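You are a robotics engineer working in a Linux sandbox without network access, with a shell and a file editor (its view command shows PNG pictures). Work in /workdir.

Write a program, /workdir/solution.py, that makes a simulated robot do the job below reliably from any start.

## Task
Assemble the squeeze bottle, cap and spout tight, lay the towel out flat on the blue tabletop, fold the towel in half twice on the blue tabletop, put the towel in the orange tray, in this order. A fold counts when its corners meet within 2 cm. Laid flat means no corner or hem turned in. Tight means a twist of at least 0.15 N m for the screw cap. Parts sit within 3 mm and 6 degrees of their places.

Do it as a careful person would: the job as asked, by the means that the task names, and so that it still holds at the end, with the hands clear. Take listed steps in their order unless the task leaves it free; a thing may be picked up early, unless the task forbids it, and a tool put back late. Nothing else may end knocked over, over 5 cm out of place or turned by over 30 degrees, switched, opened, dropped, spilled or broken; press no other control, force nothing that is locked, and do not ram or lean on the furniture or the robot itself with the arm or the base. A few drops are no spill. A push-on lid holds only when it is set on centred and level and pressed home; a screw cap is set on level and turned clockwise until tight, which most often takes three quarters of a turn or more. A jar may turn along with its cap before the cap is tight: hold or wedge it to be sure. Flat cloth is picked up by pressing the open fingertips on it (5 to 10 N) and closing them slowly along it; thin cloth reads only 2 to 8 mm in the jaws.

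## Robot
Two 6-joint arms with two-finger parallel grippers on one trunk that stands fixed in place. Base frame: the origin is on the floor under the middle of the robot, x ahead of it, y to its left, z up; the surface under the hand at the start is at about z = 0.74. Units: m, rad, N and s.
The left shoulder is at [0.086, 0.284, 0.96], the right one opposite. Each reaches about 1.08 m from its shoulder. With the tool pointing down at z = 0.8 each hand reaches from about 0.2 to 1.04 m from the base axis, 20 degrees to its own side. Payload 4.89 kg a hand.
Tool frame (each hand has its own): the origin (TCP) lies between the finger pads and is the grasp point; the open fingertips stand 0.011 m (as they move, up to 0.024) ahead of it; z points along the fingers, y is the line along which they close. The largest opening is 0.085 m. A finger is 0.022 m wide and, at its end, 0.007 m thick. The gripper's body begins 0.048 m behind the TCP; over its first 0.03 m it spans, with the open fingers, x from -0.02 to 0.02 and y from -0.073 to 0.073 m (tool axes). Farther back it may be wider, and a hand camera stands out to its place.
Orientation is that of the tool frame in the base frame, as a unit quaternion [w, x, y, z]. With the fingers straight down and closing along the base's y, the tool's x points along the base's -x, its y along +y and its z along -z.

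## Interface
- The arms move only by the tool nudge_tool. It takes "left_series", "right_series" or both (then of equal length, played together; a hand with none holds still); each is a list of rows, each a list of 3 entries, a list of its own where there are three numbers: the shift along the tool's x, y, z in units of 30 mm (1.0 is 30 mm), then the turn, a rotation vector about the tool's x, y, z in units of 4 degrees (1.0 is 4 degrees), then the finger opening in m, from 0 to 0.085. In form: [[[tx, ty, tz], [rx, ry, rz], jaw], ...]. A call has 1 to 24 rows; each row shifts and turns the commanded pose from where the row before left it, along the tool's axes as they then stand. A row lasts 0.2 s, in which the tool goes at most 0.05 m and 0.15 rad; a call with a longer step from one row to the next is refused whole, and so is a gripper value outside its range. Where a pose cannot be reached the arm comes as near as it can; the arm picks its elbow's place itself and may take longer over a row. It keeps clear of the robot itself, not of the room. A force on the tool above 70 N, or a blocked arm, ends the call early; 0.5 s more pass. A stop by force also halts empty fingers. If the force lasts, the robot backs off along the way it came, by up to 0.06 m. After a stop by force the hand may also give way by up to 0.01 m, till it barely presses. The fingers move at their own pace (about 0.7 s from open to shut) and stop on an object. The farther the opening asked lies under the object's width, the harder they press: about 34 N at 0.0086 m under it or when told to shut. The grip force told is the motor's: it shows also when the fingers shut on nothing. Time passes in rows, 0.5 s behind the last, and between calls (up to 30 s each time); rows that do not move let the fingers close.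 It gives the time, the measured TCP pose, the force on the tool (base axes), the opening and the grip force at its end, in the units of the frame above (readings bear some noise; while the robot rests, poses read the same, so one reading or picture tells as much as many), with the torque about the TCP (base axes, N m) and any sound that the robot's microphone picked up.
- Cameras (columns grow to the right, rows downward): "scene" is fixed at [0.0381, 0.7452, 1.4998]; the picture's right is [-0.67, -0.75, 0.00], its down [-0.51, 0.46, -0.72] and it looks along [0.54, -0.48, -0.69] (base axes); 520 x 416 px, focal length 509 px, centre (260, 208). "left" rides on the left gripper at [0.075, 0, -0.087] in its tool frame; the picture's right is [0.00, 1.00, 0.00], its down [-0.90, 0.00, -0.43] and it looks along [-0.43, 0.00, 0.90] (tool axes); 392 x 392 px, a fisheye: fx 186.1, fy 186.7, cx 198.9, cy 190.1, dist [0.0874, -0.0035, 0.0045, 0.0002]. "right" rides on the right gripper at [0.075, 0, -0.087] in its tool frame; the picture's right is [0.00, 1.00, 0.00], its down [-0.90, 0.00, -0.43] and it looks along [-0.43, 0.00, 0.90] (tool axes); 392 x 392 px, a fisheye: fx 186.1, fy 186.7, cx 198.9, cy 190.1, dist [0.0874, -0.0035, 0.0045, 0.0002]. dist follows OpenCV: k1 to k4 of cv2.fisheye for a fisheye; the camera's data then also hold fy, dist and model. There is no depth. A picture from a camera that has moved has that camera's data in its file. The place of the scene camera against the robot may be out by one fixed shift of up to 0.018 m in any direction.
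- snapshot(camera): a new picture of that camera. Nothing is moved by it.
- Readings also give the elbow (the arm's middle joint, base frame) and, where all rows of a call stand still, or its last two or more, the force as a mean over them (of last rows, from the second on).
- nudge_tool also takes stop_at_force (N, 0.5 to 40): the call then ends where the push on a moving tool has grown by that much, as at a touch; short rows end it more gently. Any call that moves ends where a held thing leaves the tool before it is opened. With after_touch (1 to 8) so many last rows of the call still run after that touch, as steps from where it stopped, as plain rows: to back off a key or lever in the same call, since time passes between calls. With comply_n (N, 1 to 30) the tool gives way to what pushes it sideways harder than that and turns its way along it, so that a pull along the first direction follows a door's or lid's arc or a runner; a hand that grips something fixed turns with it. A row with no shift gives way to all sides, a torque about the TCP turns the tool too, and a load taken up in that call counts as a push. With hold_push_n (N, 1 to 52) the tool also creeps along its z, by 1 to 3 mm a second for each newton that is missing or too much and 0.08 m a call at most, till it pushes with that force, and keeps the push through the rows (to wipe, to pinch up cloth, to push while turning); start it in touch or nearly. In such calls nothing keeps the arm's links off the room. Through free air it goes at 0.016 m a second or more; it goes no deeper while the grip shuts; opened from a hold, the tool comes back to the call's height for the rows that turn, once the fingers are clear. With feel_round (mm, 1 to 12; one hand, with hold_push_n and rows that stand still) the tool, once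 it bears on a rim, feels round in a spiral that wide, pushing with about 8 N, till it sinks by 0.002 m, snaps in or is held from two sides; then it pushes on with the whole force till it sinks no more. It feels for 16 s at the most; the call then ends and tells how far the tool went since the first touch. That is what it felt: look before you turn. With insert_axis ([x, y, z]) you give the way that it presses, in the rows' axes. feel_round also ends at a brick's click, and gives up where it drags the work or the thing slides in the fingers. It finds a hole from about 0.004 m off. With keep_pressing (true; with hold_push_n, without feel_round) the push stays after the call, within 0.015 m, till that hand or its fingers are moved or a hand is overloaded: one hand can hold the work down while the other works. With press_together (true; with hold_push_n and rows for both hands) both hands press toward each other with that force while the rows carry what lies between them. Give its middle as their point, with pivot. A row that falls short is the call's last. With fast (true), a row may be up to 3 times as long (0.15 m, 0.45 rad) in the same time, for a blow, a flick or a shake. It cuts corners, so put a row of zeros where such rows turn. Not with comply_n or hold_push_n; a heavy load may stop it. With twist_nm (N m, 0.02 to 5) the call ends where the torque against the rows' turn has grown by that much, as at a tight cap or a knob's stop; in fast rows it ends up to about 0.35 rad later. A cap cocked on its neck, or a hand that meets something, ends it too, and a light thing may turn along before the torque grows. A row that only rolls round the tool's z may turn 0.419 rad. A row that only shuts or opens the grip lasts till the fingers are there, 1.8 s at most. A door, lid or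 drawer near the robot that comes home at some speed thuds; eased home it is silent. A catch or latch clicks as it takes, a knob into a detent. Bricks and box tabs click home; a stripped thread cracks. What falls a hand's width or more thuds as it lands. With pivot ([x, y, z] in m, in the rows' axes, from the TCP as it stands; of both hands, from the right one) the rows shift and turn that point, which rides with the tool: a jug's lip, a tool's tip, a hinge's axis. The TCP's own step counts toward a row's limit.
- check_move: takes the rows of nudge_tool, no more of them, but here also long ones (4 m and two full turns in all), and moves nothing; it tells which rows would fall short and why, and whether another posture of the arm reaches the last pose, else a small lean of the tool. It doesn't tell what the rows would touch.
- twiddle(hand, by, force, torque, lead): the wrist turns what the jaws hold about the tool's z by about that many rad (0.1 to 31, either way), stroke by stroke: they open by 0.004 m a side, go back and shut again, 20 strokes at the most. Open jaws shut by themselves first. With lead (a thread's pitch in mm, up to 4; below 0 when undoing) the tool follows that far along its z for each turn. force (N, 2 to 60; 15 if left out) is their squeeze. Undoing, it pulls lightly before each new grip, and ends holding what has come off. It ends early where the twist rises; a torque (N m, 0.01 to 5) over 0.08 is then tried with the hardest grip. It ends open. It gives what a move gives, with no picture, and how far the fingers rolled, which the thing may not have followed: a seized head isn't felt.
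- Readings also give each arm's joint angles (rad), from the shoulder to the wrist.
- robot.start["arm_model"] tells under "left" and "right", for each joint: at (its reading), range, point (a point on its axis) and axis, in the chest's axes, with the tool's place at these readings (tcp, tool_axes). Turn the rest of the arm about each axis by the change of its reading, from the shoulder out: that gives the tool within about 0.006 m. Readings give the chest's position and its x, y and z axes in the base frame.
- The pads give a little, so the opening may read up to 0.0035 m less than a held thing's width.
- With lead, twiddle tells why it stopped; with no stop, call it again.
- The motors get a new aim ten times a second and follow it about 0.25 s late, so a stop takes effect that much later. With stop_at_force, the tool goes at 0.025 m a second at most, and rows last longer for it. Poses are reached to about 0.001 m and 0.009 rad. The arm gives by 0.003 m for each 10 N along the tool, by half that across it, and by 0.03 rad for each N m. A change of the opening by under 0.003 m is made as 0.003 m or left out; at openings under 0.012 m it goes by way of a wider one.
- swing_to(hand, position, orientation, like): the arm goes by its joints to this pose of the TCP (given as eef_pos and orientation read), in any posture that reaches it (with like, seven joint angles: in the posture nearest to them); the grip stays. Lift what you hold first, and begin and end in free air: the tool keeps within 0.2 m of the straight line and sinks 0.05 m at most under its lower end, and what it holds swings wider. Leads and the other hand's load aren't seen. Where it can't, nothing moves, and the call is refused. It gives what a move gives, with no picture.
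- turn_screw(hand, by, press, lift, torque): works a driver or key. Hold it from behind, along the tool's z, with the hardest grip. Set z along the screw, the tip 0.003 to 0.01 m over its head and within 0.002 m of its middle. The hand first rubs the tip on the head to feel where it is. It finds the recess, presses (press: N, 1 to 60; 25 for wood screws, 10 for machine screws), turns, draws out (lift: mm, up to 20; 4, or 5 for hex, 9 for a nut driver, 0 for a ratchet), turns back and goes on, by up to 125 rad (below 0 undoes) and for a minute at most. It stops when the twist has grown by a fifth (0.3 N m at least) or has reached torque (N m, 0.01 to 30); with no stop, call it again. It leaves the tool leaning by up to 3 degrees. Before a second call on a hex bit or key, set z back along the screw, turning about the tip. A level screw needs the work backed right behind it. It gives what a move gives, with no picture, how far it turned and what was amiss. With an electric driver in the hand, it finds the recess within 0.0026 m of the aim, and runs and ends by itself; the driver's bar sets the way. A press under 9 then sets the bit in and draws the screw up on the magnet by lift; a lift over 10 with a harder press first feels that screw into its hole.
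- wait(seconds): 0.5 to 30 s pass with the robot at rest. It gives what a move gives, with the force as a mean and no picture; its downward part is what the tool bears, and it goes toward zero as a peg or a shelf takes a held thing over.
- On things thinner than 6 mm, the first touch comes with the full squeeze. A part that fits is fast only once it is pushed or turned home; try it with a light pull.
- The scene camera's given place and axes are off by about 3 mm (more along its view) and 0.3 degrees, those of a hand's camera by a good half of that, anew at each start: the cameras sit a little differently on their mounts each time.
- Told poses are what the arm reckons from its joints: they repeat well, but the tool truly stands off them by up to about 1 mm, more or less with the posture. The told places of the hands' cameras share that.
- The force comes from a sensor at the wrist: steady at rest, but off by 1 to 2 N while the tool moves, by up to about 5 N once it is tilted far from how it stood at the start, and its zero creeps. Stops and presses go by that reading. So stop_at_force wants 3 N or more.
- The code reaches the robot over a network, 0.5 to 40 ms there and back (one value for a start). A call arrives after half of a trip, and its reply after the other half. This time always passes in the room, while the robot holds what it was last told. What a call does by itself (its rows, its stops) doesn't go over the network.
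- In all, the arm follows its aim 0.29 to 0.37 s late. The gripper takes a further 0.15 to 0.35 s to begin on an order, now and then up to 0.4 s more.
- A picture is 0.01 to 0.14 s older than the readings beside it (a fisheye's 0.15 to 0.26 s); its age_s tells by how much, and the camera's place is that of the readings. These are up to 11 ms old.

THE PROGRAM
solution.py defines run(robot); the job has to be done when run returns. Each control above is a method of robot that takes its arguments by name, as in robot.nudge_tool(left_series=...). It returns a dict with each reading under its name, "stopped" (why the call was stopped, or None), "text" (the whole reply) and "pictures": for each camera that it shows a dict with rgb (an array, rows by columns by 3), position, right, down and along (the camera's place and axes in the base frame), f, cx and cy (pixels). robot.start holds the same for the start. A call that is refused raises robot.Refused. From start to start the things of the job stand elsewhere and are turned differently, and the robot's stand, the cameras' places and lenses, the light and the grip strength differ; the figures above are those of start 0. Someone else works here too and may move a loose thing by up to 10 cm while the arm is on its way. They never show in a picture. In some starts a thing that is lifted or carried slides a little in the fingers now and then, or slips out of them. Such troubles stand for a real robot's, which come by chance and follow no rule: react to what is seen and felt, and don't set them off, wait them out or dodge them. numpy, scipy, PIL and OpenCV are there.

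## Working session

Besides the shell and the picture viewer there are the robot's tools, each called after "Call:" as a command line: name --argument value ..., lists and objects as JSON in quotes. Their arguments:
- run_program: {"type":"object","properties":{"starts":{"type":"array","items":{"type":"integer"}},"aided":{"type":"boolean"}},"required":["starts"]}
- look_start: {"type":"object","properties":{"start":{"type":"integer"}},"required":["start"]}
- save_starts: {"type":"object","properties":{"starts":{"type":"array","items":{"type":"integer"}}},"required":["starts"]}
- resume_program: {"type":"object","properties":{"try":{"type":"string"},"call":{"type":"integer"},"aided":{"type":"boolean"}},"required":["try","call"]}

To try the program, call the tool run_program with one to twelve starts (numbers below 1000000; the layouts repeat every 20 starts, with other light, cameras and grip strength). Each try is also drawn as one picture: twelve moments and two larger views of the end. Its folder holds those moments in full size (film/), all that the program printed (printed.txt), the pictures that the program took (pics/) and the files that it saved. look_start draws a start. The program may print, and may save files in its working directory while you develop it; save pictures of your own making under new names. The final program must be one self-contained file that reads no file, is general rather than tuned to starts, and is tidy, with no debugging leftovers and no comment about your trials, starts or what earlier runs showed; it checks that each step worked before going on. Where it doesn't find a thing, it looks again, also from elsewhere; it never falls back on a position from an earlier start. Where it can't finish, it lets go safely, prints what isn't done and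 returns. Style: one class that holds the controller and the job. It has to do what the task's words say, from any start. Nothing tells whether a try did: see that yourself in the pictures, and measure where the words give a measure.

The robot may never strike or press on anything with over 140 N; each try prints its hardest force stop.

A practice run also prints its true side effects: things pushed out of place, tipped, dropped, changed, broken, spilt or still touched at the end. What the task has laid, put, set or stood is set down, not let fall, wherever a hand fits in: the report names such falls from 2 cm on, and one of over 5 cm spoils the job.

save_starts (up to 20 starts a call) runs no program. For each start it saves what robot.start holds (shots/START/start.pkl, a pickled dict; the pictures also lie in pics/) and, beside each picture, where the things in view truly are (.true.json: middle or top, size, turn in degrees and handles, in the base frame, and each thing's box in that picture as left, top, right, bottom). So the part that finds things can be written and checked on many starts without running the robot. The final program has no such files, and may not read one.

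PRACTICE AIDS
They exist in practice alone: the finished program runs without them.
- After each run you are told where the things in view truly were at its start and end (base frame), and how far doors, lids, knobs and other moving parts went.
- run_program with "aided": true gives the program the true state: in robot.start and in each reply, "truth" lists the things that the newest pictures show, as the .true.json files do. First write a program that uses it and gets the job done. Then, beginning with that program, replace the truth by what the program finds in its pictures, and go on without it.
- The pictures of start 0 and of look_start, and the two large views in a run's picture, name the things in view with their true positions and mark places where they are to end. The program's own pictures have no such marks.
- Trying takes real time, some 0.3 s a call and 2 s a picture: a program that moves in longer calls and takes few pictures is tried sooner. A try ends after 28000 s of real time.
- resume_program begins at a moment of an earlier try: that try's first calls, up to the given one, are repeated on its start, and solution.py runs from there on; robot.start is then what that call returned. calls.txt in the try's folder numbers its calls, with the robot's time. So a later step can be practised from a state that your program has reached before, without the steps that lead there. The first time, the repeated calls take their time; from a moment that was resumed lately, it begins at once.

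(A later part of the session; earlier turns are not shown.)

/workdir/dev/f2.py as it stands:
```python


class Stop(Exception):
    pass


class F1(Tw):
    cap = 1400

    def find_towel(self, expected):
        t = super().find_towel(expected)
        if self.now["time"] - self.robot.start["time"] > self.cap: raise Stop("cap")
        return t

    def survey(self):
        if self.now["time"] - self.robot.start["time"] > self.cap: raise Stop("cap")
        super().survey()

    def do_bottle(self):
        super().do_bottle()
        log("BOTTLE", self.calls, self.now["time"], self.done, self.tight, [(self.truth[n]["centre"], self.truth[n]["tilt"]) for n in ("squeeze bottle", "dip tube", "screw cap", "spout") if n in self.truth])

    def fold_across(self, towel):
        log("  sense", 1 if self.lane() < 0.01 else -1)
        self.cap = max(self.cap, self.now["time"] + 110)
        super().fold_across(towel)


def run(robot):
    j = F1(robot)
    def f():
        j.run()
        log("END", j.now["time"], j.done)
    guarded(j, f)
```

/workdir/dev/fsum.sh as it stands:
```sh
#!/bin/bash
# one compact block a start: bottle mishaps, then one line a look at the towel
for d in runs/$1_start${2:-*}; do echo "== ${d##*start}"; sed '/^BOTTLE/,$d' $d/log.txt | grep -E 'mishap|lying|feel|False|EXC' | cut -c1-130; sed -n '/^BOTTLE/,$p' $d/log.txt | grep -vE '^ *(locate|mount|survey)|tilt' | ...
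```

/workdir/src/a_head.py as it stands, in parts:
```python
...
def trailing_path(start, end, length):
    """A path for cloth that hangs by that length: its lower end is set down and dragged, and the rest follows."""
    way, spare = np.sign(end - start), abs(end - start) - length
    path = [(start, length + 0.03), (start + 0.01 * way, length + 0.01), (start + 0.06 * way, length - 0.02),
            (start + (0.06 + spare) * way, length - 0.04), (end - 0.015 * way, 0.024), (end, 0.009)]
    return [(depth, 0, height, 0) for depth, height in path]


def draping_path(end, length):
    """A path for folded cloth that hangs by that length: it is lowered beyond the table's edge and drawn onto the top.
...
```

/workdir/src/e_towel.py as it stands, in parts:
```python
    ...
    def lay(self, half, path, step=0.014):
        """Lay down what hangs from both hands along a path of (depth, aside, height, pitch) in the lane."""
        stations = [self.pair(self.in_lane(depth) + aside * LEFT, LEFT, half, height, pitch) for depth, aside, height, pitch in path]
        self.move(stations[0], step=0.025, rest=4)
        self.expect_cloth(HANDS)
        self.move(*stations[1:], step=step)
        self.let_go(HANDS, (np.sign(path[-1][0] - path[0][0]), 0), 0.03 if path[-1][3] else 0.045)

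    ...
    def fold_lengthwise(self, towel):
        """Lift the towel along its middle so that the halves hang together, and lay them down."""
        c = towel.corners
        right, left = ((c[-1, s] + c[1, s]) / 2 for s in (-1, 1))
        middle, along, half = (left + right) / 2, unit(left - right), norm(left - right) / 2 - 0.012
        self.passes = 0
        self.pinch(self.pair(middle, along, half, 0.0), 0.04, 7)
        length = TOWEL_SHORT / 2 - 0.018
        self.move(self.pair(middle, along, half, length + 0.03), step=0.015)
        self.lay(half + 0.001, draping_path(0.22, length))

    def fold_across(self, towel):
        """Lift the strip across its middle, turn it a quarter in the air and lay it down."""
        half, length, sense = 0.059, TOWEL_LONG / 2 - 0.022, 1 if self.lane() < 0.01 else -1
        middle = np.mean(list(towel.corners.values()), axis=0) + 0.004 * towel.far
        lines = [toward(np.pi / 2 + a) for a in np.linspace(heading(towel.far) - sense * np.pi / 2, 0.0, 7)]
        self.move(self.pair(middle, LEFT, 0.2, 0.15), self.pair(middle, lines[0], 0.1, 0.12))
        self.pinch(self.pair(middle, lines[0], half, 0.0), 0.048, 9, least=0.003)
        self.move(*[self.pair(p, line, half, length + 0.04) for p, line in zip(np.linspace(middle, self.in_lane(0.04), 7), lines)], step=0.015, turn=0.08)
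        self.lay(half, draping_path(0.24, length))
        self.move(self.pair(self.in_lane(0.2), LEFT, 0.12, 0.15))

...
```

```bash
cd /workdir; ls runs | grep -E '^(049|055|060)' | tr '\n' ' '; echo; grep -n "def fold_lengthwise" -A 10 tmp/src_1500/e_towel.py; grep -n "def trailing_path" -A 7 tmp/src_1500/a_head.py; grep -n "def folds_in" -A 14 tmp/src_1500/e_towel.py; cat dev/tw.py; nproc; free -g
```

```text
049_start101 049_start102 049_start104 049_start105 049_start107 049_start108 049_start110 049_start111 049_start113 049_start114 049_start116 049_start119 055_start300 055_start303 055_start306 055_start308 055_start309 055_start310 055_start312 055_start313 055_start314 055_start315 055_start317 055_start318 060_start341 060_start342 060_start344 060_start345 060_start346 060_start347 060_start351 060_start352 060_start353 060_start356 060_start357 060_start359 
260:    def fold_lengthwise(self, towel):
261-        """Lift the towel along its middle so that the halves hang together, and lay them down."""
262-        c = towel.corners
263-        right, left = ((c[-1, s] + c[1, s]) / 2 for s in (-1, 1))
264-        middle, along, half = (left + right) / 2, unit(left - right), norm(left - right) / 2 - 0.012
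265-        self.passes = 0
266-        self.pinch(self.pair(middle, along, half, 0.0), 0.04, 7)
267-        length = TOWEL_SHORT / 2 - 0.018
268-        self.move(self.pair(middle, along, half, length + 0.03), step=0.015)
269-        self.lay(half + 0.001, trailing_path(0.03, 0.225, length))
270-
496:def trailing_path(start, end, length):
497-    """A path for cloth that hangs by that length: its lower end is set down and dragged, and the rest follows."""
498-    way, spare = np.sign(end - start), abs(end - start) - length
499-    path = [(start, length + 0.03), (start + 0.01 * way, length + 0.01), (start + 0.06 * way, length - 0.02),
500-            (start + (0.06 + spare) * way, length - 0.04), (end - 0.015 * way, 0.024), (end, 0.009)]
501-    return [(depth, 0, height, 0) for depth, height in path]
502-
503-
33:    def folds_in(self, towel):
34-        """0 for a towel that lies flat, 1 and 2 for one that is neatly folded so often, else None."""
35-        c = towel.corners
36-        if towel.fill < 0.93 or towel.blunt > 0.02 or towel.rim[:, 0].min() < self.edge + 0.012:
37-            return None
38-        if towel.depth > TOWEL_SHORT - 0.006 and hem_lies_out(towel, -1) and hem_lies_out(towel, 1):
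39-            return 0
40-        if abs(towel.depth - TOWEL_SHORT / 2 - 0.005) < 0.008 and hem_lies_out(towel, -1) and hems_meet(towel, c[-1, 1], c[-1, -1]):
41-            return 1
42-        if abs(towel.depth - TOWEL_LONG / 2 - 0.009) < 0.009 and abs(towel.breadth - TOWEL_SHORT / 2 - 0.007) < 0.008 and towel.blunt < 0.015:
43-            return 2 if any(hems_meet(towel, c[s, s], c[-s, s]) for s in (-1, 1)) else None
44-        return None
45-
46-    def note(self, *a):
47-        pass


class Tw(Dev):
    def setup(self):
        T = {t["name"]: t for t in self.robot.start["truth"]}
        self.truth.update(T)
        if "blue tabletop" not in T or "tray" not in T:
            self.call("snapshot", camera="scene")
            T = self.truth
        tx, ty, _ = T["blue tabletop"]["top"]
        self.edge = tx - 0.36
        self.places["tray"] = SimpleNamespace(middle=np.array([tx - .11, ty - .365]), axis=np.array([1., 0]), length=.3, width=.225, height=.035)
        if "dip tube holder" in T:
            t = T["dip tube holder"]; y = np.radians(t["yaw"])
            self.places["holder"] = SimpleNamespace(middle=np.array(t["centre"][:2]), axis=np.array([np.cos(y), np.sin(y)]), length=.084, width=.052, height=.05)

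    def note(self, *a):
        log("  ", self.calls, *a)

    def see_towel(self, *a, **k):
        t = super().see_towel(*a, **k)
        if t:
            tr = self.truth.get("towel")
            c = t.corners
            text = ""
            if tr:
                own = np.array(tr["own_corners"])
                gaps = [round(norm(own[i] - own[k]) * 1000) for i in range(4) for k in range(i) if norm(own[i] - own[k]) < .1]
                text = "%s %s %s" % (tr.get("lies_open"), tr.get("top_z"), gaps)
                log("see", self.calls, "t", round(self.now["time"]), text, ((own - own.mean(0)) * 1000).round().astype(int).tolist() if len(gaps) == 6 else own[:, 2])
            self.draw(t.view, "m%03d" % self.calls, c.values(), None, text, (195, 110))
        return t

    def shot(self, tag=""):
        pic = self.call("snapshot", camera="scene")["pictures"]["scene"]
        cv2.imwrite("s%03d%s.png" % (self.calls, tag), pic["rgb"][..., ::-1])


def guarded(j, f):
    try:
        f()
    except Exception:
        log('EXC', traceback.format_exc().split(chr(10))[-2], [f.name + ':%d' % f.lineno for f in traceback.extract_tb(sys.exc_info()[2])])
    j.cap = 1e9
    j.call("snapshot", camera="scene")


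def peek(j, hand, spot, toward, tag, dist=0.07):
    R = leaned(down(heading(toward)), toward, np.radians(35))
    p = at(spot, TABLE + 0.06) - at(toward, 0) * dist
    j.move({hand: (at(p, TABLE + 0.15), R, OPEN)}, {hand: (p,)}, rest=1)
    pic = j.picture(hand)
    cv2.imwrite("k%03d%s.png" % (j.calls, tag), pic["rgb"][..., ::-1])
    log(" peek", tag, j.calls, j.now["time"], j.truth["towel"]["own_corners"], j.truth["towel"]["top_z"])
2
               total        used        free      shared  buff/cache   available
Mem:               3           0           3           0           0           3
Swap:              0           0           0
```

```bash
cd /workdir; python3 - <<'E'
p='src/e_towel.py'; s=open(p).read()
s=s.replace("self.lay(half + 0.001, draping_path(0.22, length))","self.lay(half + 0.001, trailing_path(0.03, 0.225, length))")
s=s.replace("self.lay(half, draping_path(0.24, length))","self.lay(half, draping_path(0.235, length))")
open(p,'w').write(s)
E
sed -i 's/cap = 1400/cap = 1900/' dev/f2.py; sh dev/mk.sh f2
```

```text
18:26:56
```

Call:
run_program --starts '[480,483,488,489,490,494,495,498,481,491,492,499]' --aided true

```text
start 480: the program ran to its end; ended at 644 s after 265 calls; force stops 0; side effects: none; picture: runs/066_start480/film.png
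truly, at the start (base frame, m): squeeze bottle middle [0.739, 0.541, 0.804], turned -37.0 degrees; dip tube middle [0.734, 0.434, 0.806], turned -59.0 degrees; screw cap middle [0.469, 0.439, 0.752], turned -122.0 degrees; spout middle [0.759, 0.385, 0.806], turned -59.0 degrees; towel middle [0.65, 0.091, 0.76], its own corners [[0.599, 0.023, 0.741], [0.655, -0.021, 0.743], [0.639, 0.209, 0.741], [0.576, 0.231, 0.741]], 28% lying open; blue tabletop top [0.72, 0.05, 0.74], turned 90.0 degrees; tray top [0.61, -0.315, 0.744], turned -90.0 degrees; dip tube holder middle [0.747, 0.413, 0.765], turned -59.0 degrees; lens tissues carton middle [0.84, 0.64, 0.757], turned -93.0 degrees
truly, at the end (base frame, m): squeeze bottle middle [0.591, 0.458, 0.804], turned -44.0 degrees; screw cap middle [0.591, 0.458, 0.867], turned -168.0 degrees; spout middle [0.599, 0.458, 0.896], turned 1.0 degrees; towel middle [0.605, -0.31, 0.748], its own corners [[0.508, -0.227, 0.759], [0.506, -0.236, 0.755], [0.505, -0.229, 0.747], [0.505, -0.231, 0.745]], 26% lying open; blue tabletop top [0.72, 0.05, 0.74], turned 90.0 degrees; tray top [0.61, -0.315, 0.744], turned -90.0 degrees; orange tray middle [0.61, -0.315, 0.757], turned -90.0 degrees; stoppers carton middle [0.87, -0.4, 0.767], turned -84.0 degrees; washed medium beaker middle [0.978, -0.3, 0.787], turned -77.0 degrees; ph strips carton middle [0.84, -0.55, 0.755], turned -87.0 degrees; washed large beaker middle [0.99, -0.41, 0.796], turned -66.0 degrees; washed medium beaker middle [0.99, -0.21, 0.787], turned -88.0 degrees; washed small beaker middle [0.978, -0.12, 0.776], turned -99.0 degrees
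The job is done.

start 483: the program ran to its end; ended at 790 s after 518 calls; force stops 0; side effects: none; picture: runs/066_start483/film.png
truly, at the start (base frame, m): squeeze bottle middle [0.677, 0.298, 0.804], turned -96.0 degrees; dip tube middle [0.717, 0.455, 0.806], turned -117.0 degrees; screw cap middle [0.815, 0.508, 0.752], turned 92.0 degrees; spout middle [0.688, 0.408, 0.806], turned -117.0 degrees; towel middle [0.629, 0.038, 0.758], its own corners [[0.582, -0.04, 0.741], [0.655, -0.084, 0.741], [0.624, 0.163, 0.741], [0.553, 0.177, 0.741]], 27% lying open; blue tabletop top [0.72, 0.05, 0.74], turned 90.0 degrees; tray top [0.61, -0.315, 0.744], turned -90.0 degrees; dip tube holder middle [0.706, 0.433, 0.765], turned -117.0 degrees; orange tray middle [0.61, -0.315, 0.757], turned -90.0 degrees
truly, at the end (base frame, m): squeeze bottle middle [0.525, 0.438, 0.804], turned -96.0 degrees; dip tube middle [0.525, 0.438, 0.81], turned -116.0 degrees; screw cap middle [0.761, 0.42, 0.752], turned 176.0 degrees; spout middle [0.688, 0.408, 0.806], turned -117.0 degrees; towel middle [0.629, 0.038, 0.758], its own corners [[0.582, -0.04, 0.741], [0.655, -0.084, 0.741], [0.624, 0.163, 0.741], [0.553, 0.177, 0.741]], 27% lying open; blue tabletop top [0.72, 0.05, 0.74], turned 90.0 degrees; tray top [0.61, -0.315, 0.744], turned -90.0 degrees; squeeze bottle leaflet middle [0.895, 0.217, 0.873], turned -91.0 degrees; orange tray middle [0.61, -0.315, 0.757], turned -90.0 degrees; dip tube holder middle [0.706, 0.433, 0.765], turned -117.0 degrees
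Stopped: the bottle does not come together
Not done: assembling the bottle, laying the towel out, folding the towel, putting the towel in the tray

start 488: the program ran to its end; ended at 1920 s after 702 calls; force stops 0; side effects: none; picture: runs/066_start488/film.png
truly, at the start (base frame, m): squeeze bottle middle [0.769, 0.507, 0.804], turned -169.0 degrees; dip tube middle [0.853, 0.354, 0.806], turned -82.0 degrees; screw cap middle [0.878, 0.471, 0.752], turned 98.0 degrees; spout middle [0.856, 0.299, 0.806], turned -82.0 degrees; towel middle [0.715, 0.13, 0.758], its own corners [[0.654, 0.076, 0.741], [0.708, 0.01, 0.742], [0.744, 0.239, 0.741], [0.645, 0.209, 0.741]], 27% lying open; blue tabletop top [0.77, 0.05, 0.74], turned 90.0 degrees; tray top [0.66, -0.315, 0.744], turned -90.0 degrees; orange tray middle [0.66, -0.315, 0.757], turned -90.0 degrees
truly, at the end (base frame, m): squeeze bottle middle [0.571, 0.435, 0.804], turned -172.0 degrees; screw cap middle [0.571, 0.435, 0.867], turned 57.0 degrees; spout middle [0.58, 0.435, 0.896], turned 1.0 degrees; towel middle [0.605, 0.042, 0.741], its own corners [[0.447, 0.259, 0.741], [0.765, 0.255, 0.741], [0.763, -0.176, 0.743], [0.448, -0.175, 0.741]], 100% lying open; blue tabletop top [0.77, 0.05, 0.74], turned 90.0 degrees; tray top [0.66, -0.315, 0.744], turned -90.0 degrees; squeeze bottle leaflet middle [1.008, 0.218, 0.873], turned -91.0 degrees; dip tube holder middle [0.856, 0.33, 0.765], turned -83.0 degrees; orange tray middle [0.66, -0.315, 0.757], turned -90.0 degrees

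start 489: the program ran to its end; ended at 603 s after 238 calls; force stops 0; side effects: none; picture: runs/066_start489/film.png
truly, at the start (base frame, m): squeeze bottle middle [0.759, 0.513, 0.804], turned 81.0 degrees; dip tube middle [0.654, 0.391, 0.806], turned -110.0 degrees; screw cap middle [0.613, 0.284, 0.752], turned 175.0 degrees; spout middle [0.632, 0.342, 0.806], turned -110.0 degrees; towel middle [0.557, 0.077, 0.758], its own corners [[0.477, 0.046, 0.741], [0.526, -0.022, 0.741], [0.611, 0.195, 0.741], [0.507, 0.22, 0.741]], 28% lying open; blue tabletop top [0.67, 0.05, 0.74], turned 90.0 degrees; tray top [0.56, -0.315, 0.744], turned -90.0 degrees; dip tube holder middle [0.646, 0.369, 0.765], turned -110.0 degrees; orange tray middle [0.56, -0.315, 0.757], turned -90.0 degrees
truly, at the end (base frame, m): squeeze bottle middle [0.471, 0.441, 0.804], turned 77.0 degrees; screw cap middle [0.471, 0.441, 0.867], turned 134.0 degrees; spout middle [0.479, 0.438, 0.896], turned -15.0 degrees; towel middle [0.554, -0.308, 0.747], its own corners [[0.453, -0.227, 0.749], [0.452, -0.229, 0.748], [0.453, -0.232, 0.747], [0.453, -0.231, 0.745]], 26% lying open; blue tabletop top [0.67, 0.05, 0.74], turned 90.0 degrees; tray top [0.56, -0.315, 0.744], turned -90.0 degrees; orange tray middle [0.56, -0.315, 0.757], turned -90.0 degrees; stoppers carton middle [0.82, -0.4, 0.767], turned -84.0 degrees; washed medium beaker middle [0.928, -0.3, 0.787], turned -77.0 degrees; dip tube holder middle [0.646, 0.369, 0.765], turned -109.0 degrees; ph strips carton middle [0.79, -0.55, 0.755], turned -87.0 degrees; washed large beaker middle [0.94, -0.41, 0.796], turned -66.0 degrees; washed medium beaker middle [0.94, -0.21, 0.787], turned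 -88.0 degrees; washed small beaker middle [0.928, -0.12, 0.776], turned -99.0 degrees
The job is done.

start 490: the program ran to its end; ended at 1936 s after 640 calls; force stops 0; side effects: none; picture: runs/066_start490/film.png
truly, at the start (base frame, m): squeeze bottle middle [0.512, 0.364, 0.804], turned -92.0 degrees; dip tube middle [0.74, 0.384, 0.806], turned -88.0 degrees; screw cap middle [0.547, 0.563, 0.752], turned -125.0 degrees; spout middle [0.738, 0.33, 0.806], turned -88.0 degrees; towel middle [0.538, 0.097, 0.758], its own corners [[0.479, 0.042, 0.741], [0.535, -0.025, 0.741], [0.548, 0.201, 0.741], [0.434, 0.189, 0.741]], 28% lying open; blue tabletop top [0.67, 0.1, 0.74], turned 90.0 degrees; tray top [0.56, -0.265, 0.744], turned -90.0 degrees; dip tube holder middle [0.741, 0.36, 0.765], turned -88.0 degrees; squeeze bottle leaflet middle [0.899, 0.335, 0.873], turned -88.0 degrees; lens tissues carton middle [0.79, 0.69, 0.757], turned -93.0 degrees
truly, at the end (base frame, m): squeeze bottle middle [0.439, 0.493, 0.804], turned -93.0 degrees; screw cap middle [0.439, 0.493, 0.867], turned 177.0 degrees; spout middle [0.448, 0.493, 0.896], turned -3.0 degrees; towel middle [0.412, 0.083, 0.735], its own corners [[0.56, 0.303, 0.744], [0.308, 0.291, 0.677], [0.299, -0.126, 0.683], [0.561, -0.129, 0.741]], 84% lying open; blue tabletop top [0.67, 0.1, 0.74], turned 90.0 degrees; tray top [0.567, -0.25, 0.744], turned -82.0 degrees; dip tube holder middle [0.741, 0.36, 0.765], turned -88.0 degrees; orange tray middle [0.567, -0.25, 0.757], turned -82.0 degrees

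start 494: the program ran to its end; ended at 1283 s after 477 calls; force stops 0; side effects: none; picture: runs/066_start494/film.png
truly, at the start (base frame, m): squeeze bottle middle [0.553, 0.513, 0.804], turned -150.0 degrees; dip tube middle [0.71, 0.377, 0.806], turned -89.0 degrees; screw cap middle [0.5, 0.299, 0.752], turned 158.0 degrees; spout middle [0.707, 0.323, 0.806], turned -89.0 degrees; towel middle [0.548, 0.145, 0.758], its own corners [[0.51, 0.069, 0.741], [0.589, 0.033, 0.741], [0.523, 0.255, 0.741], [0.436, 0.195, 0.741]], 29% lying open; blue tabletop top [0.67, 0.1, 0.74], turned 90.0 degrees; tray top [0.56, -0.265, 0.744], turned -90.0 degrees; dip tube holder middle [0.711, 0.353, 0.765], turned -89.0 degrees; lens tissues carton middle [0.79, 0.69, 0.757], turned -93.0 degrees; squeeze bottle leaflet middle [0.901, 0.303, 0.873], turned -86.0 degrees; wash powder carton middle [0.93, 0.7, 0.82], turned -96.0 degrees
truly, at the end (base frame, m): squeeze bottle middle [0.473, 0.492, 0.804], turned -152.0 degrees; screw cap middle [0.473, 0.492, 0.867], turned 179.0 degrees; spout middle [0.481, 0.492, 0.896], turned 1.0 degrees; towel middle [0.548, -0.265, 0.747], its own corners [[0.444, -0.19, 0.747], [0.446, -0.19, 0.745], [0.441, -0.192, 0.753], [0.443, -0.192, 0.752]], 27% lying open; blue tabletop top [0.67, 0.1, 0.74], turned 90.0 degrees; tray top [0.56, -0.265, 0.744], turned -90.0 degrees; orange tray middle [0.56, -0.265, 0.757], turned -90.0 degrees; stoppers carton middle [0.82, -0.35, 0.767], turned -84.0 degrees; washed medium beaker middle [0.928, -0.25, 0.787], turned -77.0 degrees; ph strips carton middle [0.79, -0.5, 0.755], turned -87.0 degrees; washed large beaker middle [0.94, -0.36, 0.796], turned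 -66.0 degrees; washed medium beaker middle [0.94, -0.16, 0.787], turned -88.0 degrees; washed small beaker middle [0.928, -0.07, 0.776], turned -99.0 degrees; dip tube holder middle [0.711, 0.353, 0.765], turned -89.0 degrees
The job is done.

start 495: the program ran to its end; ended at 1162 s after 475 calls; force stops 0; side effects: none; picture: runs/066_start495/film.png
truly, at the start (base frame, m): squeeze bottle middle [0.523, 0.213, 0.804], turned -120.0 degrees; dip tube middle [0.766, 0.285, 0.806], turned -106.0 degrees; screw cap middle [0.563, 0.328, 0.752], turned 133.0 degrees; spout middle [0.747, 0.234, 0.806], turned -106.0 degrees; towel middle [0.645, -0.003, 0.761], its own corners [[0.583, -0.047, 0.741], [0.634, -0.113, 0.741], [0.64, 0.101, 0.741], [0.62, 0.107, 0.742]], 24% lying open; blue tabletop top [0.72, 0.0, 0.74], turned 90.0 degrees; tray top [0.61, -0.365, 0.744], turned -90.0 degrees; orange tray middle [0.61, -0.365, 0.757], turned -90.0 degrees; dip tube holder middle [0.759, 0.262, 0.765], turned -106.0 degrees
truly, at the end (base frame, m): squeeze bottle middle [0.519, 0.445, 0.804], turned -118.0 degrees; screw cap middle [0.519, 0.445, 0.867], turned -21.0 degrees; spout middle [0.528, 0.445, 0.896], turned 0.0 degrees; towel middle [0.607, -0.367, 0.748], its own corners [[0.502, -0.443, 0.747], [0.504, -0.442, 0.749], [0.503, -0.442, 0.745], [0.502, -0.438, 0.746]], 26% lying open; blue tabletop top [0.72, 0.0, 0.74], turned 90.0 degrees; tray top [0.61, -0.365, 0.744], turned -90.0 degrees; orange tray middle [0.61, -0.365, 0.757], turned -90.0 degrees; stoppers carton middle [0.87, -0.45, 0.767], turned -84.0 degrees; washed medium beaker middle [0.978, -0.35, 0.787], turned -77.0 degrees; ph strips carton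 middle [0.84, -0.6, 0.755], turned -87.0 degrees; washed large beaker middle [0.99, -0.46, 0.796], turned -66.0 degrees; washed medium beaker middle [0.99, -0.26, 0.787], turned -88.0 degrees; washed small beaker middle [0.978, -0.17, 0.776], turned -99.0 degrees
The job is done.

start 498: the program ran to its end; ended at 616 s after 251 calls; force stops 0; side effects: none; picture: runs/066_start498/film.png
truly, at the start (base frame, m): squeeze bottle middle [0.613, 0.221, 0.804], turned -1.0 degrees; dip tube middle [0.803, 0.286, 0.806], turned -84.0 degrees; screw cap middle [0.551, 0.282, 0.752], turned 87.0 degrees; spout middle [0.805, 0.232, 0.806], turned -84.0 degrees; towel middle [0.66, -0.02, 0.758], its own corners [[0.575, -0.059, 0.741], [0.616, -0.124, 0.741], [0.677, 0.09, 0.741], [0.625, 0.116, 0.741]], 28% lying open; blue tabletop top [0.77, -0.05, 0.74], turned 90.0 degrees; tray top [0.66, -0.415, 0.744], turned -90.0 degrees; dip tube holder middle [0.805, 0.262, 0.765], turned -84.0 degrees; lens tissues carton middle [0.89, 0.54, 0.757], turned -93.0 degrees; squeeze bottle leaflet middle [0.973, 0.144, 0.873], turned -89.0 degrees; wash powder carton middle [1.03, 0.55, 0.82], turned -96.0 degrees; orange tray middle [0.66, -0.415, 0.757], turned -90.0 degrees
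truly, at the end (base frame, m): squeeze bottle middle [0.571, 0.424, 0.804], turned 0.0 degrees; screw cap middle [0.571, 0.424, 0.867], turned 57.0 degrees; spout middle [0.579, 0.424, 0.896], turned 1.0 degrees; towel middle [0.657, -0.417, 0.747], its own corners [[0.551, -0.491, 0.745], [0.551, -0.489, 0.747], [0.55, -0.492, 0.748], [0.55, -0.487, 0.75]], 26% lying open; blue tabletop top [0.77, -0.05, 0.74], turned 90.0 degrees; tray top [0.66, -0.415, 0.744], turned -90.0 degrees; orange tray middle [0.66, -0.415, 0.757], turned -90.0 degrees; stoppers carton middle [0.92, -0.5, 0.767], turned -84.0 degrees; washed medium beaker middle [1.028, -0.4, 0.787], turned -77.0 degrees; ph strips carton middle [0.89, -0.65, 0.755], turned -87.0 degrees; washed large beaker middle [1.04, -0.51, 0.796], turned -66.0 degrees; washed medium beaker middle [1.04, -0.31, 0.787], turned -88.0 degrees; washed small beaker middle [1.028, -0.22, 0.776], turned -99.0 degrees
The job is done.

start 481: the program ran to its end; ended at 1991 s after 667 calls; force stops 0; side effects: none; picture: runs/066_start481/film.png
truly, at the start (base frame, m): squeeze bottle middle [0.709, 0.279, 0.804], turned -47.0 degrees; dip tube middle [0.813, 0.19, 0.806], turned -91.0 degrees; screw cap middle [0.541, 0.322, 0.752], turned -48.0 degrees; spout middle [0.808, 0.135, 0.806], turned -91.0 degrees; towel middle [0.66, -0.019, 0.758], its own corners [[0.591, -0.079, 0.741], [0.664, -0.137, 0.741], [0.642, 0.078, 0.741], [0.619, 0.098, 0.741]], 26% lying open; blue tabletop top [0.77, -0.05, 0.74], turned 90.0 degrees; tray top [0.66, -0.415, 0.744], turned -90.0 degrees; orange tray middle [0.66, -0.415, 0.757], turned -90.0 degrees
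truly, at the end (base frame, m): squeeze bottle middle [0.659, 0.346, 0.804], turned -51.0 degrees; screw cap middle [0.659, 0.346, 0.867], turned -82.0 degrees; spout middle [0.668, 0.347, 0.896], turned 1.0 degrees; towel middle [0.655, -0.426, 0.748], its own corners [[0.555, -0.509, 0.757], [0.611, -0.489, 0.774], [0.558, -0.51, 0.747], [0.556, -0.505, 0.747]], 25% lying open; blue tabletop top [0.77, -0.05, 0.74], turned 90.0 degrees; tray top [0.665, -0.416, 0.744], turned -90.0 degrees; orange tray middle [0.665, -0.416, 0.757], turned -90.0 degrees; stoppers carton middle [0.92, -0.5, 0.767], turned -84.0 degrees; washed medium beaker middle [1.028, -0.4, 0.787], turned -77.0 degrees; ph strips carton middle [0.89, -0.65, 0.755], turned -87.0 degrees; washed large beaker middle [1.04, -0.51, 0.796], turned -66.0 degrees; washed medium beaker middle [1.04, -0.31, 0.787], turned -88.0 degrees; washed small beaker middle [1.028, -0.22, 0.776], turned -99.0 degrees; bottle labels carton middle [1.03, -0.66, 0.785], turned -90.0 degrees

start 491: the program ran to its end; ended at 772 s after 328 calls; force stops 0; side effects: none; picture: runs/066_start491/film.png
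truly, at the start (base frame, m): squeeze bottle middle [0.563, 0.45, 0.804], turned 16.0 degrees; dip tube middle [0.825, 0.409, 0.806], turned -76.0 degrees; screw cap middle [0.699, 0.416, 0.752], turned -53.0 degrees; spout middle [0.835, 0.355, 0.806], turned -76.0 degrees; towel middle [0.66, 0.14, 0.759], its own corners [[0.598, 0.081, 0.741], [0.662, 0.02, 0.753], [0.663, 0.249, 0.741], [0.582, 0.251, 0.741]], 23% lying open; blue tabletop top [0.77, 0.1, 0.74], turned 90.0 degrees; tray top [0.66, -0.265, 0.744], turned -90.0 degrees; orange tray middle [0.66, -0.265, 0.757], turned -90.0 degrees; dip tube holder middle [0.831, 0.385, 0.765], turned -76.0 degrees
truly, at the end (base frame, m): squeeze bottle middle [0.539, 0.492, 0.804], turned 12.0 degrees; screw cap middle [0.539, 0.492, 0.867], turned -106.0 degrees; spout middle [0.532, 0.496, 0.896], turned 145.0 degrees; towel middle [0.655, -0.261, 0.747], its own corners [[0.555, -0.179, 0.754], [0.553, -0.182, 0.752], [0.553, -0.184, 0.747], [0.554, -0.186, 0.745]], 27% lying open; blue tabletop top [0.77, 0.1, 0.74], turned 90.0 degrees; tray top [0.66, -0.265, 0.744], turned -90.0 degrees; orange tray middle [0.66, -0.265, 0.757], turned -90.0 degrees; stoppers carton middle [0.92, -0.35, 0.767], turned -84.0 degrees; washed medium beaker middle [1.028, -0.25, 0.787], turned -77.0 degrees; ph strips carton middle [0.89, -0.5, 0.755], turned -87.0 degrees; washed large beaker middle [1.04, -0.36, 0.796], turned -66.0 degrees; washed medium beaker middle [1.04, -0.16, 0.787], turned -88.0 degrees; washed small beaker middle [1.028, -0.07, 0.776], turned -99.0 degrees
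The job is done.

start 492: the program ran to its end; ended at 666 s after 280 calls; force stops 0; side effects: none; picture: runs/066_start492/film.png
truly, at the start (base frame, m): squeeze bottle middle [0.69, 0.318, 0.804], turned -126.0 degrees; dip tube middle [0.871, 0.258, 0.806], turned -72.0 degrees; screw cap middle [0.824, 0.367, 0.752], turned -108.0 degrees; spout middle [0.884, 0.205, 0.806], turned -72.0 degrees; towel middle [0.685, 0.089, 0.757], its own corners [[0.644, 0.021, 0.741], [0.694, -0.031, 0.743], [0.704, 0.226, 0.741], [0.571, 0.205, 0.741]], 30% lying open; blue tabletop top [0.82, 0.0, 0.74], turned 90.0 degrees; tray top [0.71, -0.365, 0.744], turned -90.0 degrees
truly, at the end (base frame, m): squeeze bottle middle [0.622, 0.387, 0.804], turned -126.0 degrees; screw cap middle [0.622, 0.387, 0.867], turned -116.0 degrees; spout middle [0.631, 0.387, 0.896], turned 0.0 degrees; towel middle [0.702, -0.368, 0.747], its own corners [[0.603, -0.445, 0.745], [0.6, -0.443, 0.746], [0.598, -0.447, 0.747], [0.599, -0.444, 0.749]], 26% lying open; blue tabletop top [0.82, 0.0, 0.74], turned 90.0 degrees; tray top [0.71, -0.365, 0.744], turned -90.0 degrees; orange tray middle [0.71, -0.365, 0.757], turned -90.0 degrees; stoppers carton middle [0.97, -0.45, 0.767], turned -84.0 degrees; washed medium beaker middle [1.078, -0.35, 0.787], turned -77.0 degrees; ph strips carton middle [0.94, -0.6, 0.755], turned -87.0 degrees; washed large beaker middle [1.09, -0.46, 0.796], turned -66.0 degrees; washed medium beaker middle [1.09, -0.26, 0.787], turned -88.0 degrees; washed small beaker middle [1.078, -0.17, 0.776], turned -99.0 degrees
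The job is done.

start 499: the program ran to its end; ended at 734 s after 292 calls; force stops 0; side effects: none; picture: runs/066_start499/film.png
truly, at the start (base frame, m): squeeze bottle middle [0.539, 0.102, 0.804], turned -130.0 degrees; dip tube middle [0.756, 0.256, 0.806], turned -60.0 degrees; screw cap middle [0.916, 0.267, 0.752], turned -115.0 degrees; spout middle [0.78, 0.207, 0.806], turned -60.0 degrees; towel middle [0.704, -0.059, 0.757], its own corners [[0.633, -0.116, 0.741], [0.701, -0.177, 0.741], [0.71, 0.067, 0.741], [0.67, 0.088, 0.741]], 26% lying open; blue tabletop top [0.82, -0.1, 0.74], turned 90.0 degrees; tray top [0.71, -0.465, 0.744], turned -90.0 degrees; dip tube holder middle [0.768, 0.235, 0.765], turned -60.0 degrees; orange tray middle [0.71, -0.465, 0.757], turned -90.0 degrees
truly, at the end (base frame, m): squeeze bottle middle [0.621, 0.287, 0.804], turned -130.0 degrees; screw cap middle [0.621, 0.287, 0.867], turned -135.0 degrees; spout middle [0.629, 0.287, 0.896], turned 0.0 degrees; towel middle [0.7, -0.466, 0.747], its own corners [[0.597, -0.541, 0.748], [0.597, -0.539, 0.746], [0.594, -0.542, 0.751], [0.595, -0.542, 0.749]], 26% lying open; blue tabletop top [0.82, -0.1, 0.74], turned 90.0 degrees; tray top [0.71, -0.465, 0.744], turned -90.0 degrees; orange tray middle [0.71, -0.465, 0.757], turned -90.0 degrees; stoppers carton middle [0.97, -0.55, 0.767], turned -84.0 degrees; washed medium beaker middle [1.078, -0.45, 0.787], turned -77.0 degrees; ph strips carton middle [0.94, -0.7, 0.755], turned -87.0 degrees; washed large beaker middle [1.09, -0.56, 0.796], turned -66.0 degrees; washed medium beaker middle [1.09, -0.36, 0.787], turned -88.0 degrees; washed small beaker middle [1.078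, -0.27, 0.776], turned -99.0 degrees
The job is done.
```

```bash
cd /workdir; sh dev/fsum.sh 066 483 | head -60; grep -vE 'mount' runs/066_start483/log.txt | cut -c1-170 | head -90
```

```text
== 483
   76 mishap stopped in row 7 (left hand): the held thing left the tool; the commanded pose is now the measured one
 lying 105 cap [0.7687, 0.4272] -67 base 0.0 score 0.7432 ([0.767, 0.428, 0.757], 90)
   114 mishap stopped in row 8 (left hand): the held thing left the tool; the commanded pose is now the measured one
   137 mishap the fingers met something on the way to the cap
   161 mishap the fingers met something on the way to the cap
   184 mishap the fingers met something on the way to the cap
   210 mishap the fingers met something on the way to the cap
   235 mishap the fingers met something on the way to the cap
   258 mishap the fingers met something on the way to the cap
   283 mishap the fingers met something on the way to the cap
   307 mishap the fingers met something on the way to the cap
   333 mishap the fingers met something on the way to the cap
   359 mishap the fingers met something on the way to the cap
   384 mishap the fingers met something on the way to the cap
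   408 mishap the fingers met something on the way to the cap
   431 mishap the fingers met something on the way to the cap
   455 mishap the fingers met something on the way to the cap
   478 mishap the fingers met something on the way to the cap
   501 mishap the fingers met something on the way to the cap
END 790.5 [False, False, False, False]

 survey 10 edge 0.3637 tray [0.6112, -0.3137] {'tube': [], 'cap': [[0.811, 0.506]], 'spout': [[0.691, 0.414]], 'bottle': [[0.679, 0.304], [0.704, 0.419], [0.714, 0.454]]}
 locate 14 bottle 0 err [-1.1, -0.5]
 locate 16 bottle 0 err [-1.1, -0.4]
      30 squeeze bottle [0.525, 0.438, 0.804] tilt 0
 locate 30 bottle 0 err [-1.2, -0.0]
 locate 42 tube  err [1.0, -0.5]
      52 dip tube [0.554, 0.438, 0.958] tilt 1 inhand [1.2, -0.3, 79.8]
 locate 52 bottle 0 err [-0.2, 0.6]
      63 dip tube [0.525, 0.438, 0.81] tilt 0
 locate 63 bottle 1 err [1.6, 0.1]
 locate 67 cap  err [-0.1, 0.3]
   76 heard: thud
   76 mishap stopped in row 7 (left hand): the held thing left the tool; the commanded pose is now the measured one
      81 screw cap [0.767, 0.428, 0.757] tilt 90
 survey 89 edge 0.3612 tray [0.6088, -0.315] {'tube': [], 'cap': [[0.769, 0.426]], 'spout': [[0.691, 0.414]], 'bottle': [[0.529, 0.444], [0.879, 0.669], [0.814, 0.614]]}
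 locate 93 bottle 1 err [1.2, 0.1]
 lying 105 cap [0.7687, 0.4272] -67 base 0.0 score 0.7432 ([0.767, 0.428, 0.757], 90)
   114 heard: thud
   114 mishap stopped in row 8 (left hand): the held thing left the tool; the commanded pose is now the measured one
      119 screw cap [0.761, 0.42, 0.752] tilt 0
 survey 127 edge 0.3637 tray [0.6112, -0.315] {'tube': [], 'cap': [[0.761, 0.419]], 'spout': [[0.694, 0.414]], 'bottle': [[0.529, 0.439], [0.814, 0.604], [0.819, 0.409]]}
 locate 129 bottle 1 err [1.3, 0.2]
 locate 133 cap  err [-0.7, 0.8]
   137 mishap the fingers met something on the way to the cap
 survey 151 edge 0.3637 tray [0.6125, -0.3137] {'tube': [], 'cap': [[0.761, 0.419]], 'spout': [[0.694, 0.414]], 'bottle': [[0.529, 0.439], [0.704, 0.424], [0.814, 0.604]]
 locate 153 bottle 1 err [1.2, -0.3]
 locate 157 cap  err [0.4, 0.2]
   161 mishap the fingers met something on the way to the cap
 survey 175 edge 0.3612 tray [0.6088, -0.315] {'tube': [], 'cap': [[0.761, 0.419]], 'spout': [[0.694, 0.411]], 'bottle': [[0.529, 0.439], [0.814, 0.669], [0.824, 0.399]]}
 locate 177 bottle 1 err [1.3, 0.1]
 locate 181 cap  err [-0.0, -0.1]
   184 mishap the fingers met something on the way to the cap
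 survey 198 edge 0.3637 tray [0.61, -0.315] {'tube': [], 'cap': [[0.761, 0.419]], 'spout': [[0.694, 0.414]], 'bottle': [[0.529, 0.444], [0.589, 0.174], [0.869, 0.604]]}
 locate 202 bottle 1 err [1.2, -0.2]
 locate 206 cap  err [0.3, 0.4]
   210 mishap the fingers met something on the way to the cap
 survey 224 edge 0.3637 tray [0.6125, -0.3137] {'tube': [], 'cap': [[0.761, 0.419]], 'spout': [[0.694, 0.416]], 'bottle': [[0.529, 0.439], [0.704, 0.419], [0.814, 0.604]]
 locate 226 bottle 1 err [1.2, -0.1]
 locate 230 cap  err [-0.6, 0.5]
   235 mishap the fingers met something on the way to the cap
 survey 249 edge 0.3612 tray [0.6088, -0.315] {'tube': [], 'cap': [[0.761, 0.419]], 'spout': [[0.691, 0.411]], 'bottle': [[0.529, 0.439], [0.879, 0.674], [0.819, 0.609]]}
 locate 251 bottle 1 err [1.3, 0.2]
 locate 255 cap  err [0.2, -0.1]
   258 mishap the fingers met something on the way to the cap
 survey 272 edge 0.3612 tray [0.6112, -0.315] {'tube': [], 'cap': [[0.761, 0.419]], 'spout': [[0.694, 0.414]], 'bottle': [[0.529, 0.444], [0.834, 0.604], [0.589, 0.174]]}
 locate 276 bottle 1 err [1.1, 0.0]
 locate 280 cap  err [0.4, -0.2]
   283 mishap the fingers met something on the way to the cap
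 survey 297 edge 0.3637 tray [0.6125, -0.3137] {'tube': [], 'cap': [[0.761, 0.419]], 'spout': [[0.694, 0.416]], 'bottle': [[0.529, 0.439], [0.704, 0.419], [0.814, 0.604]]
 locate 299 bottle 1 err [1.5, -0.0]
 locate 303 cap  err [0.1, -0.3]
   307 mishap the fingers met something on the way to the cap
 survey 321 edge 0.3612 tray [0.6088, -0.315] {'tube': [], 'cap': [[0.761, 0.419]], 'spout': [[0.691, 0.411]], 'bottle': [[0.529, 0.444], [0.824, 0.609], [0.824, 0.399]]}
 locate 325 bottle 1 err [1.3, -0.1]
 locate 329 cap  err [0.1, 0.4]
   333 mishap the fingers met something on the way to the cap
 survey 347 edge 0.3637 tray [0.6112, -0.315] {'tube': [], 'cap': [[0.761, 0.419]], 'spout': [[0.694, 0.414]], 'bottle': [[0.529, 0.439], [0.814, 0.604], [0.874, 0.604]]}
 locate 349 bottle 1 err [1.4, -0.1]
 locate 353 cap  err [0.2, 0.1]
   359 mishap the fingers met something on the way to the cap
 survey 373 edge 0.3637 tray [0.6125, -0.315] {'tube': [], 'cap': [[0.761, 0.419]], 'spout': [[0.694, 0.414]], 'bottle': [[0.529, 0.439], [0.704, 0.419], [0.824, 0.604]]}
 locate 375 bottle 1 err [1.3, 0.1]
 locate 379 cap  err [0.2, 0.1]
   384 mishap the fingers met something on the way to the cap
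 survey 398 edge 0.3612 tray [0.6088, -0.3137] {'tube': [], 'cap': [[0.761, 0.419]], 'spout': [[0.694, 0.414]], 'bottle': [[0.529, 0.439], [0.824, 0.609], [0.584, 0.169]]
 locate 400 bottle 1 err [1.1, 0.4]
 locate 404 cap  err [-0.3, 0.5]
   408 mishap the fingers met something on the way to the cap
 survey 422 edge 0.3612 tray [0.6112, -0.315] {'tube': [], 'cap': [[0.761, 0.419]], 'spout': [[0.694, 0.414]], 'bottle': [[0.529, 0.439], [0.819, 0.409], [0.819, 0.609]]}
 locate 424 bottle 1 err [1.2, 0.2]
 locate 428 cap  err [0.3, 0.0]
   431 mishap the fingers met something on the way to the cap
 survey 445 edge 0.3637 tray [0.6125, -0.3137] {'tube': [], 'cap': [[0.761, 0.419]], 'spout': [[0.694, 0.416]], 'bottle': [[0.529, 0.439], [0.814, 0.604], [0.704, 0.419]]
 locate 447 bottle 1 err [1.2, 0.1]
 locate 451 cap  err [-0.0, 0.3]
   455 mishap the fingers met something on the way to the cap
 survey 469 edge 0.3612 tray [0.6088, -0.3137] {'tube': [], 'cap': [[0.761, 0.419]], 'spout': [[0.691, 0.414]], 'bottle': [[0.529, 0.439], [0.824, 0.609], [0.824, 0.399]]
 locate 471 bottle 1 err [1.4, -0.1]
 locate 475 cap  err [0.4, 0.3]
   478 mishap the fingers met something on the way to the cap
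 survey 492 edge 0.3637 tray [0.6112, -0.315] {'tube': [], 'cap': [[0.761, 0.419]], 'spout': [[0.694, 0.416]], 'bottle': [[0.529, 0.439], [0.834, 0.604], [0.814, 0.409]]}
 locate 494 bottle 1 err [1.3, -0.2]
 locate 498 cap  err [0.3, -0.1]
   501 mishap the fingers met something on the way to the cap
 survey 515 edge 0.3637 tray [0.6125, -0.3137] {'tube': [], 'cap': [[0.761, 0.419]], 'spout': [[0.694, 0.416]], 'bottle': [[0.529, 0.439], [0.704, 0.419], [0.819, 0.604]]
END 790.5 [False, False, False, False]
```

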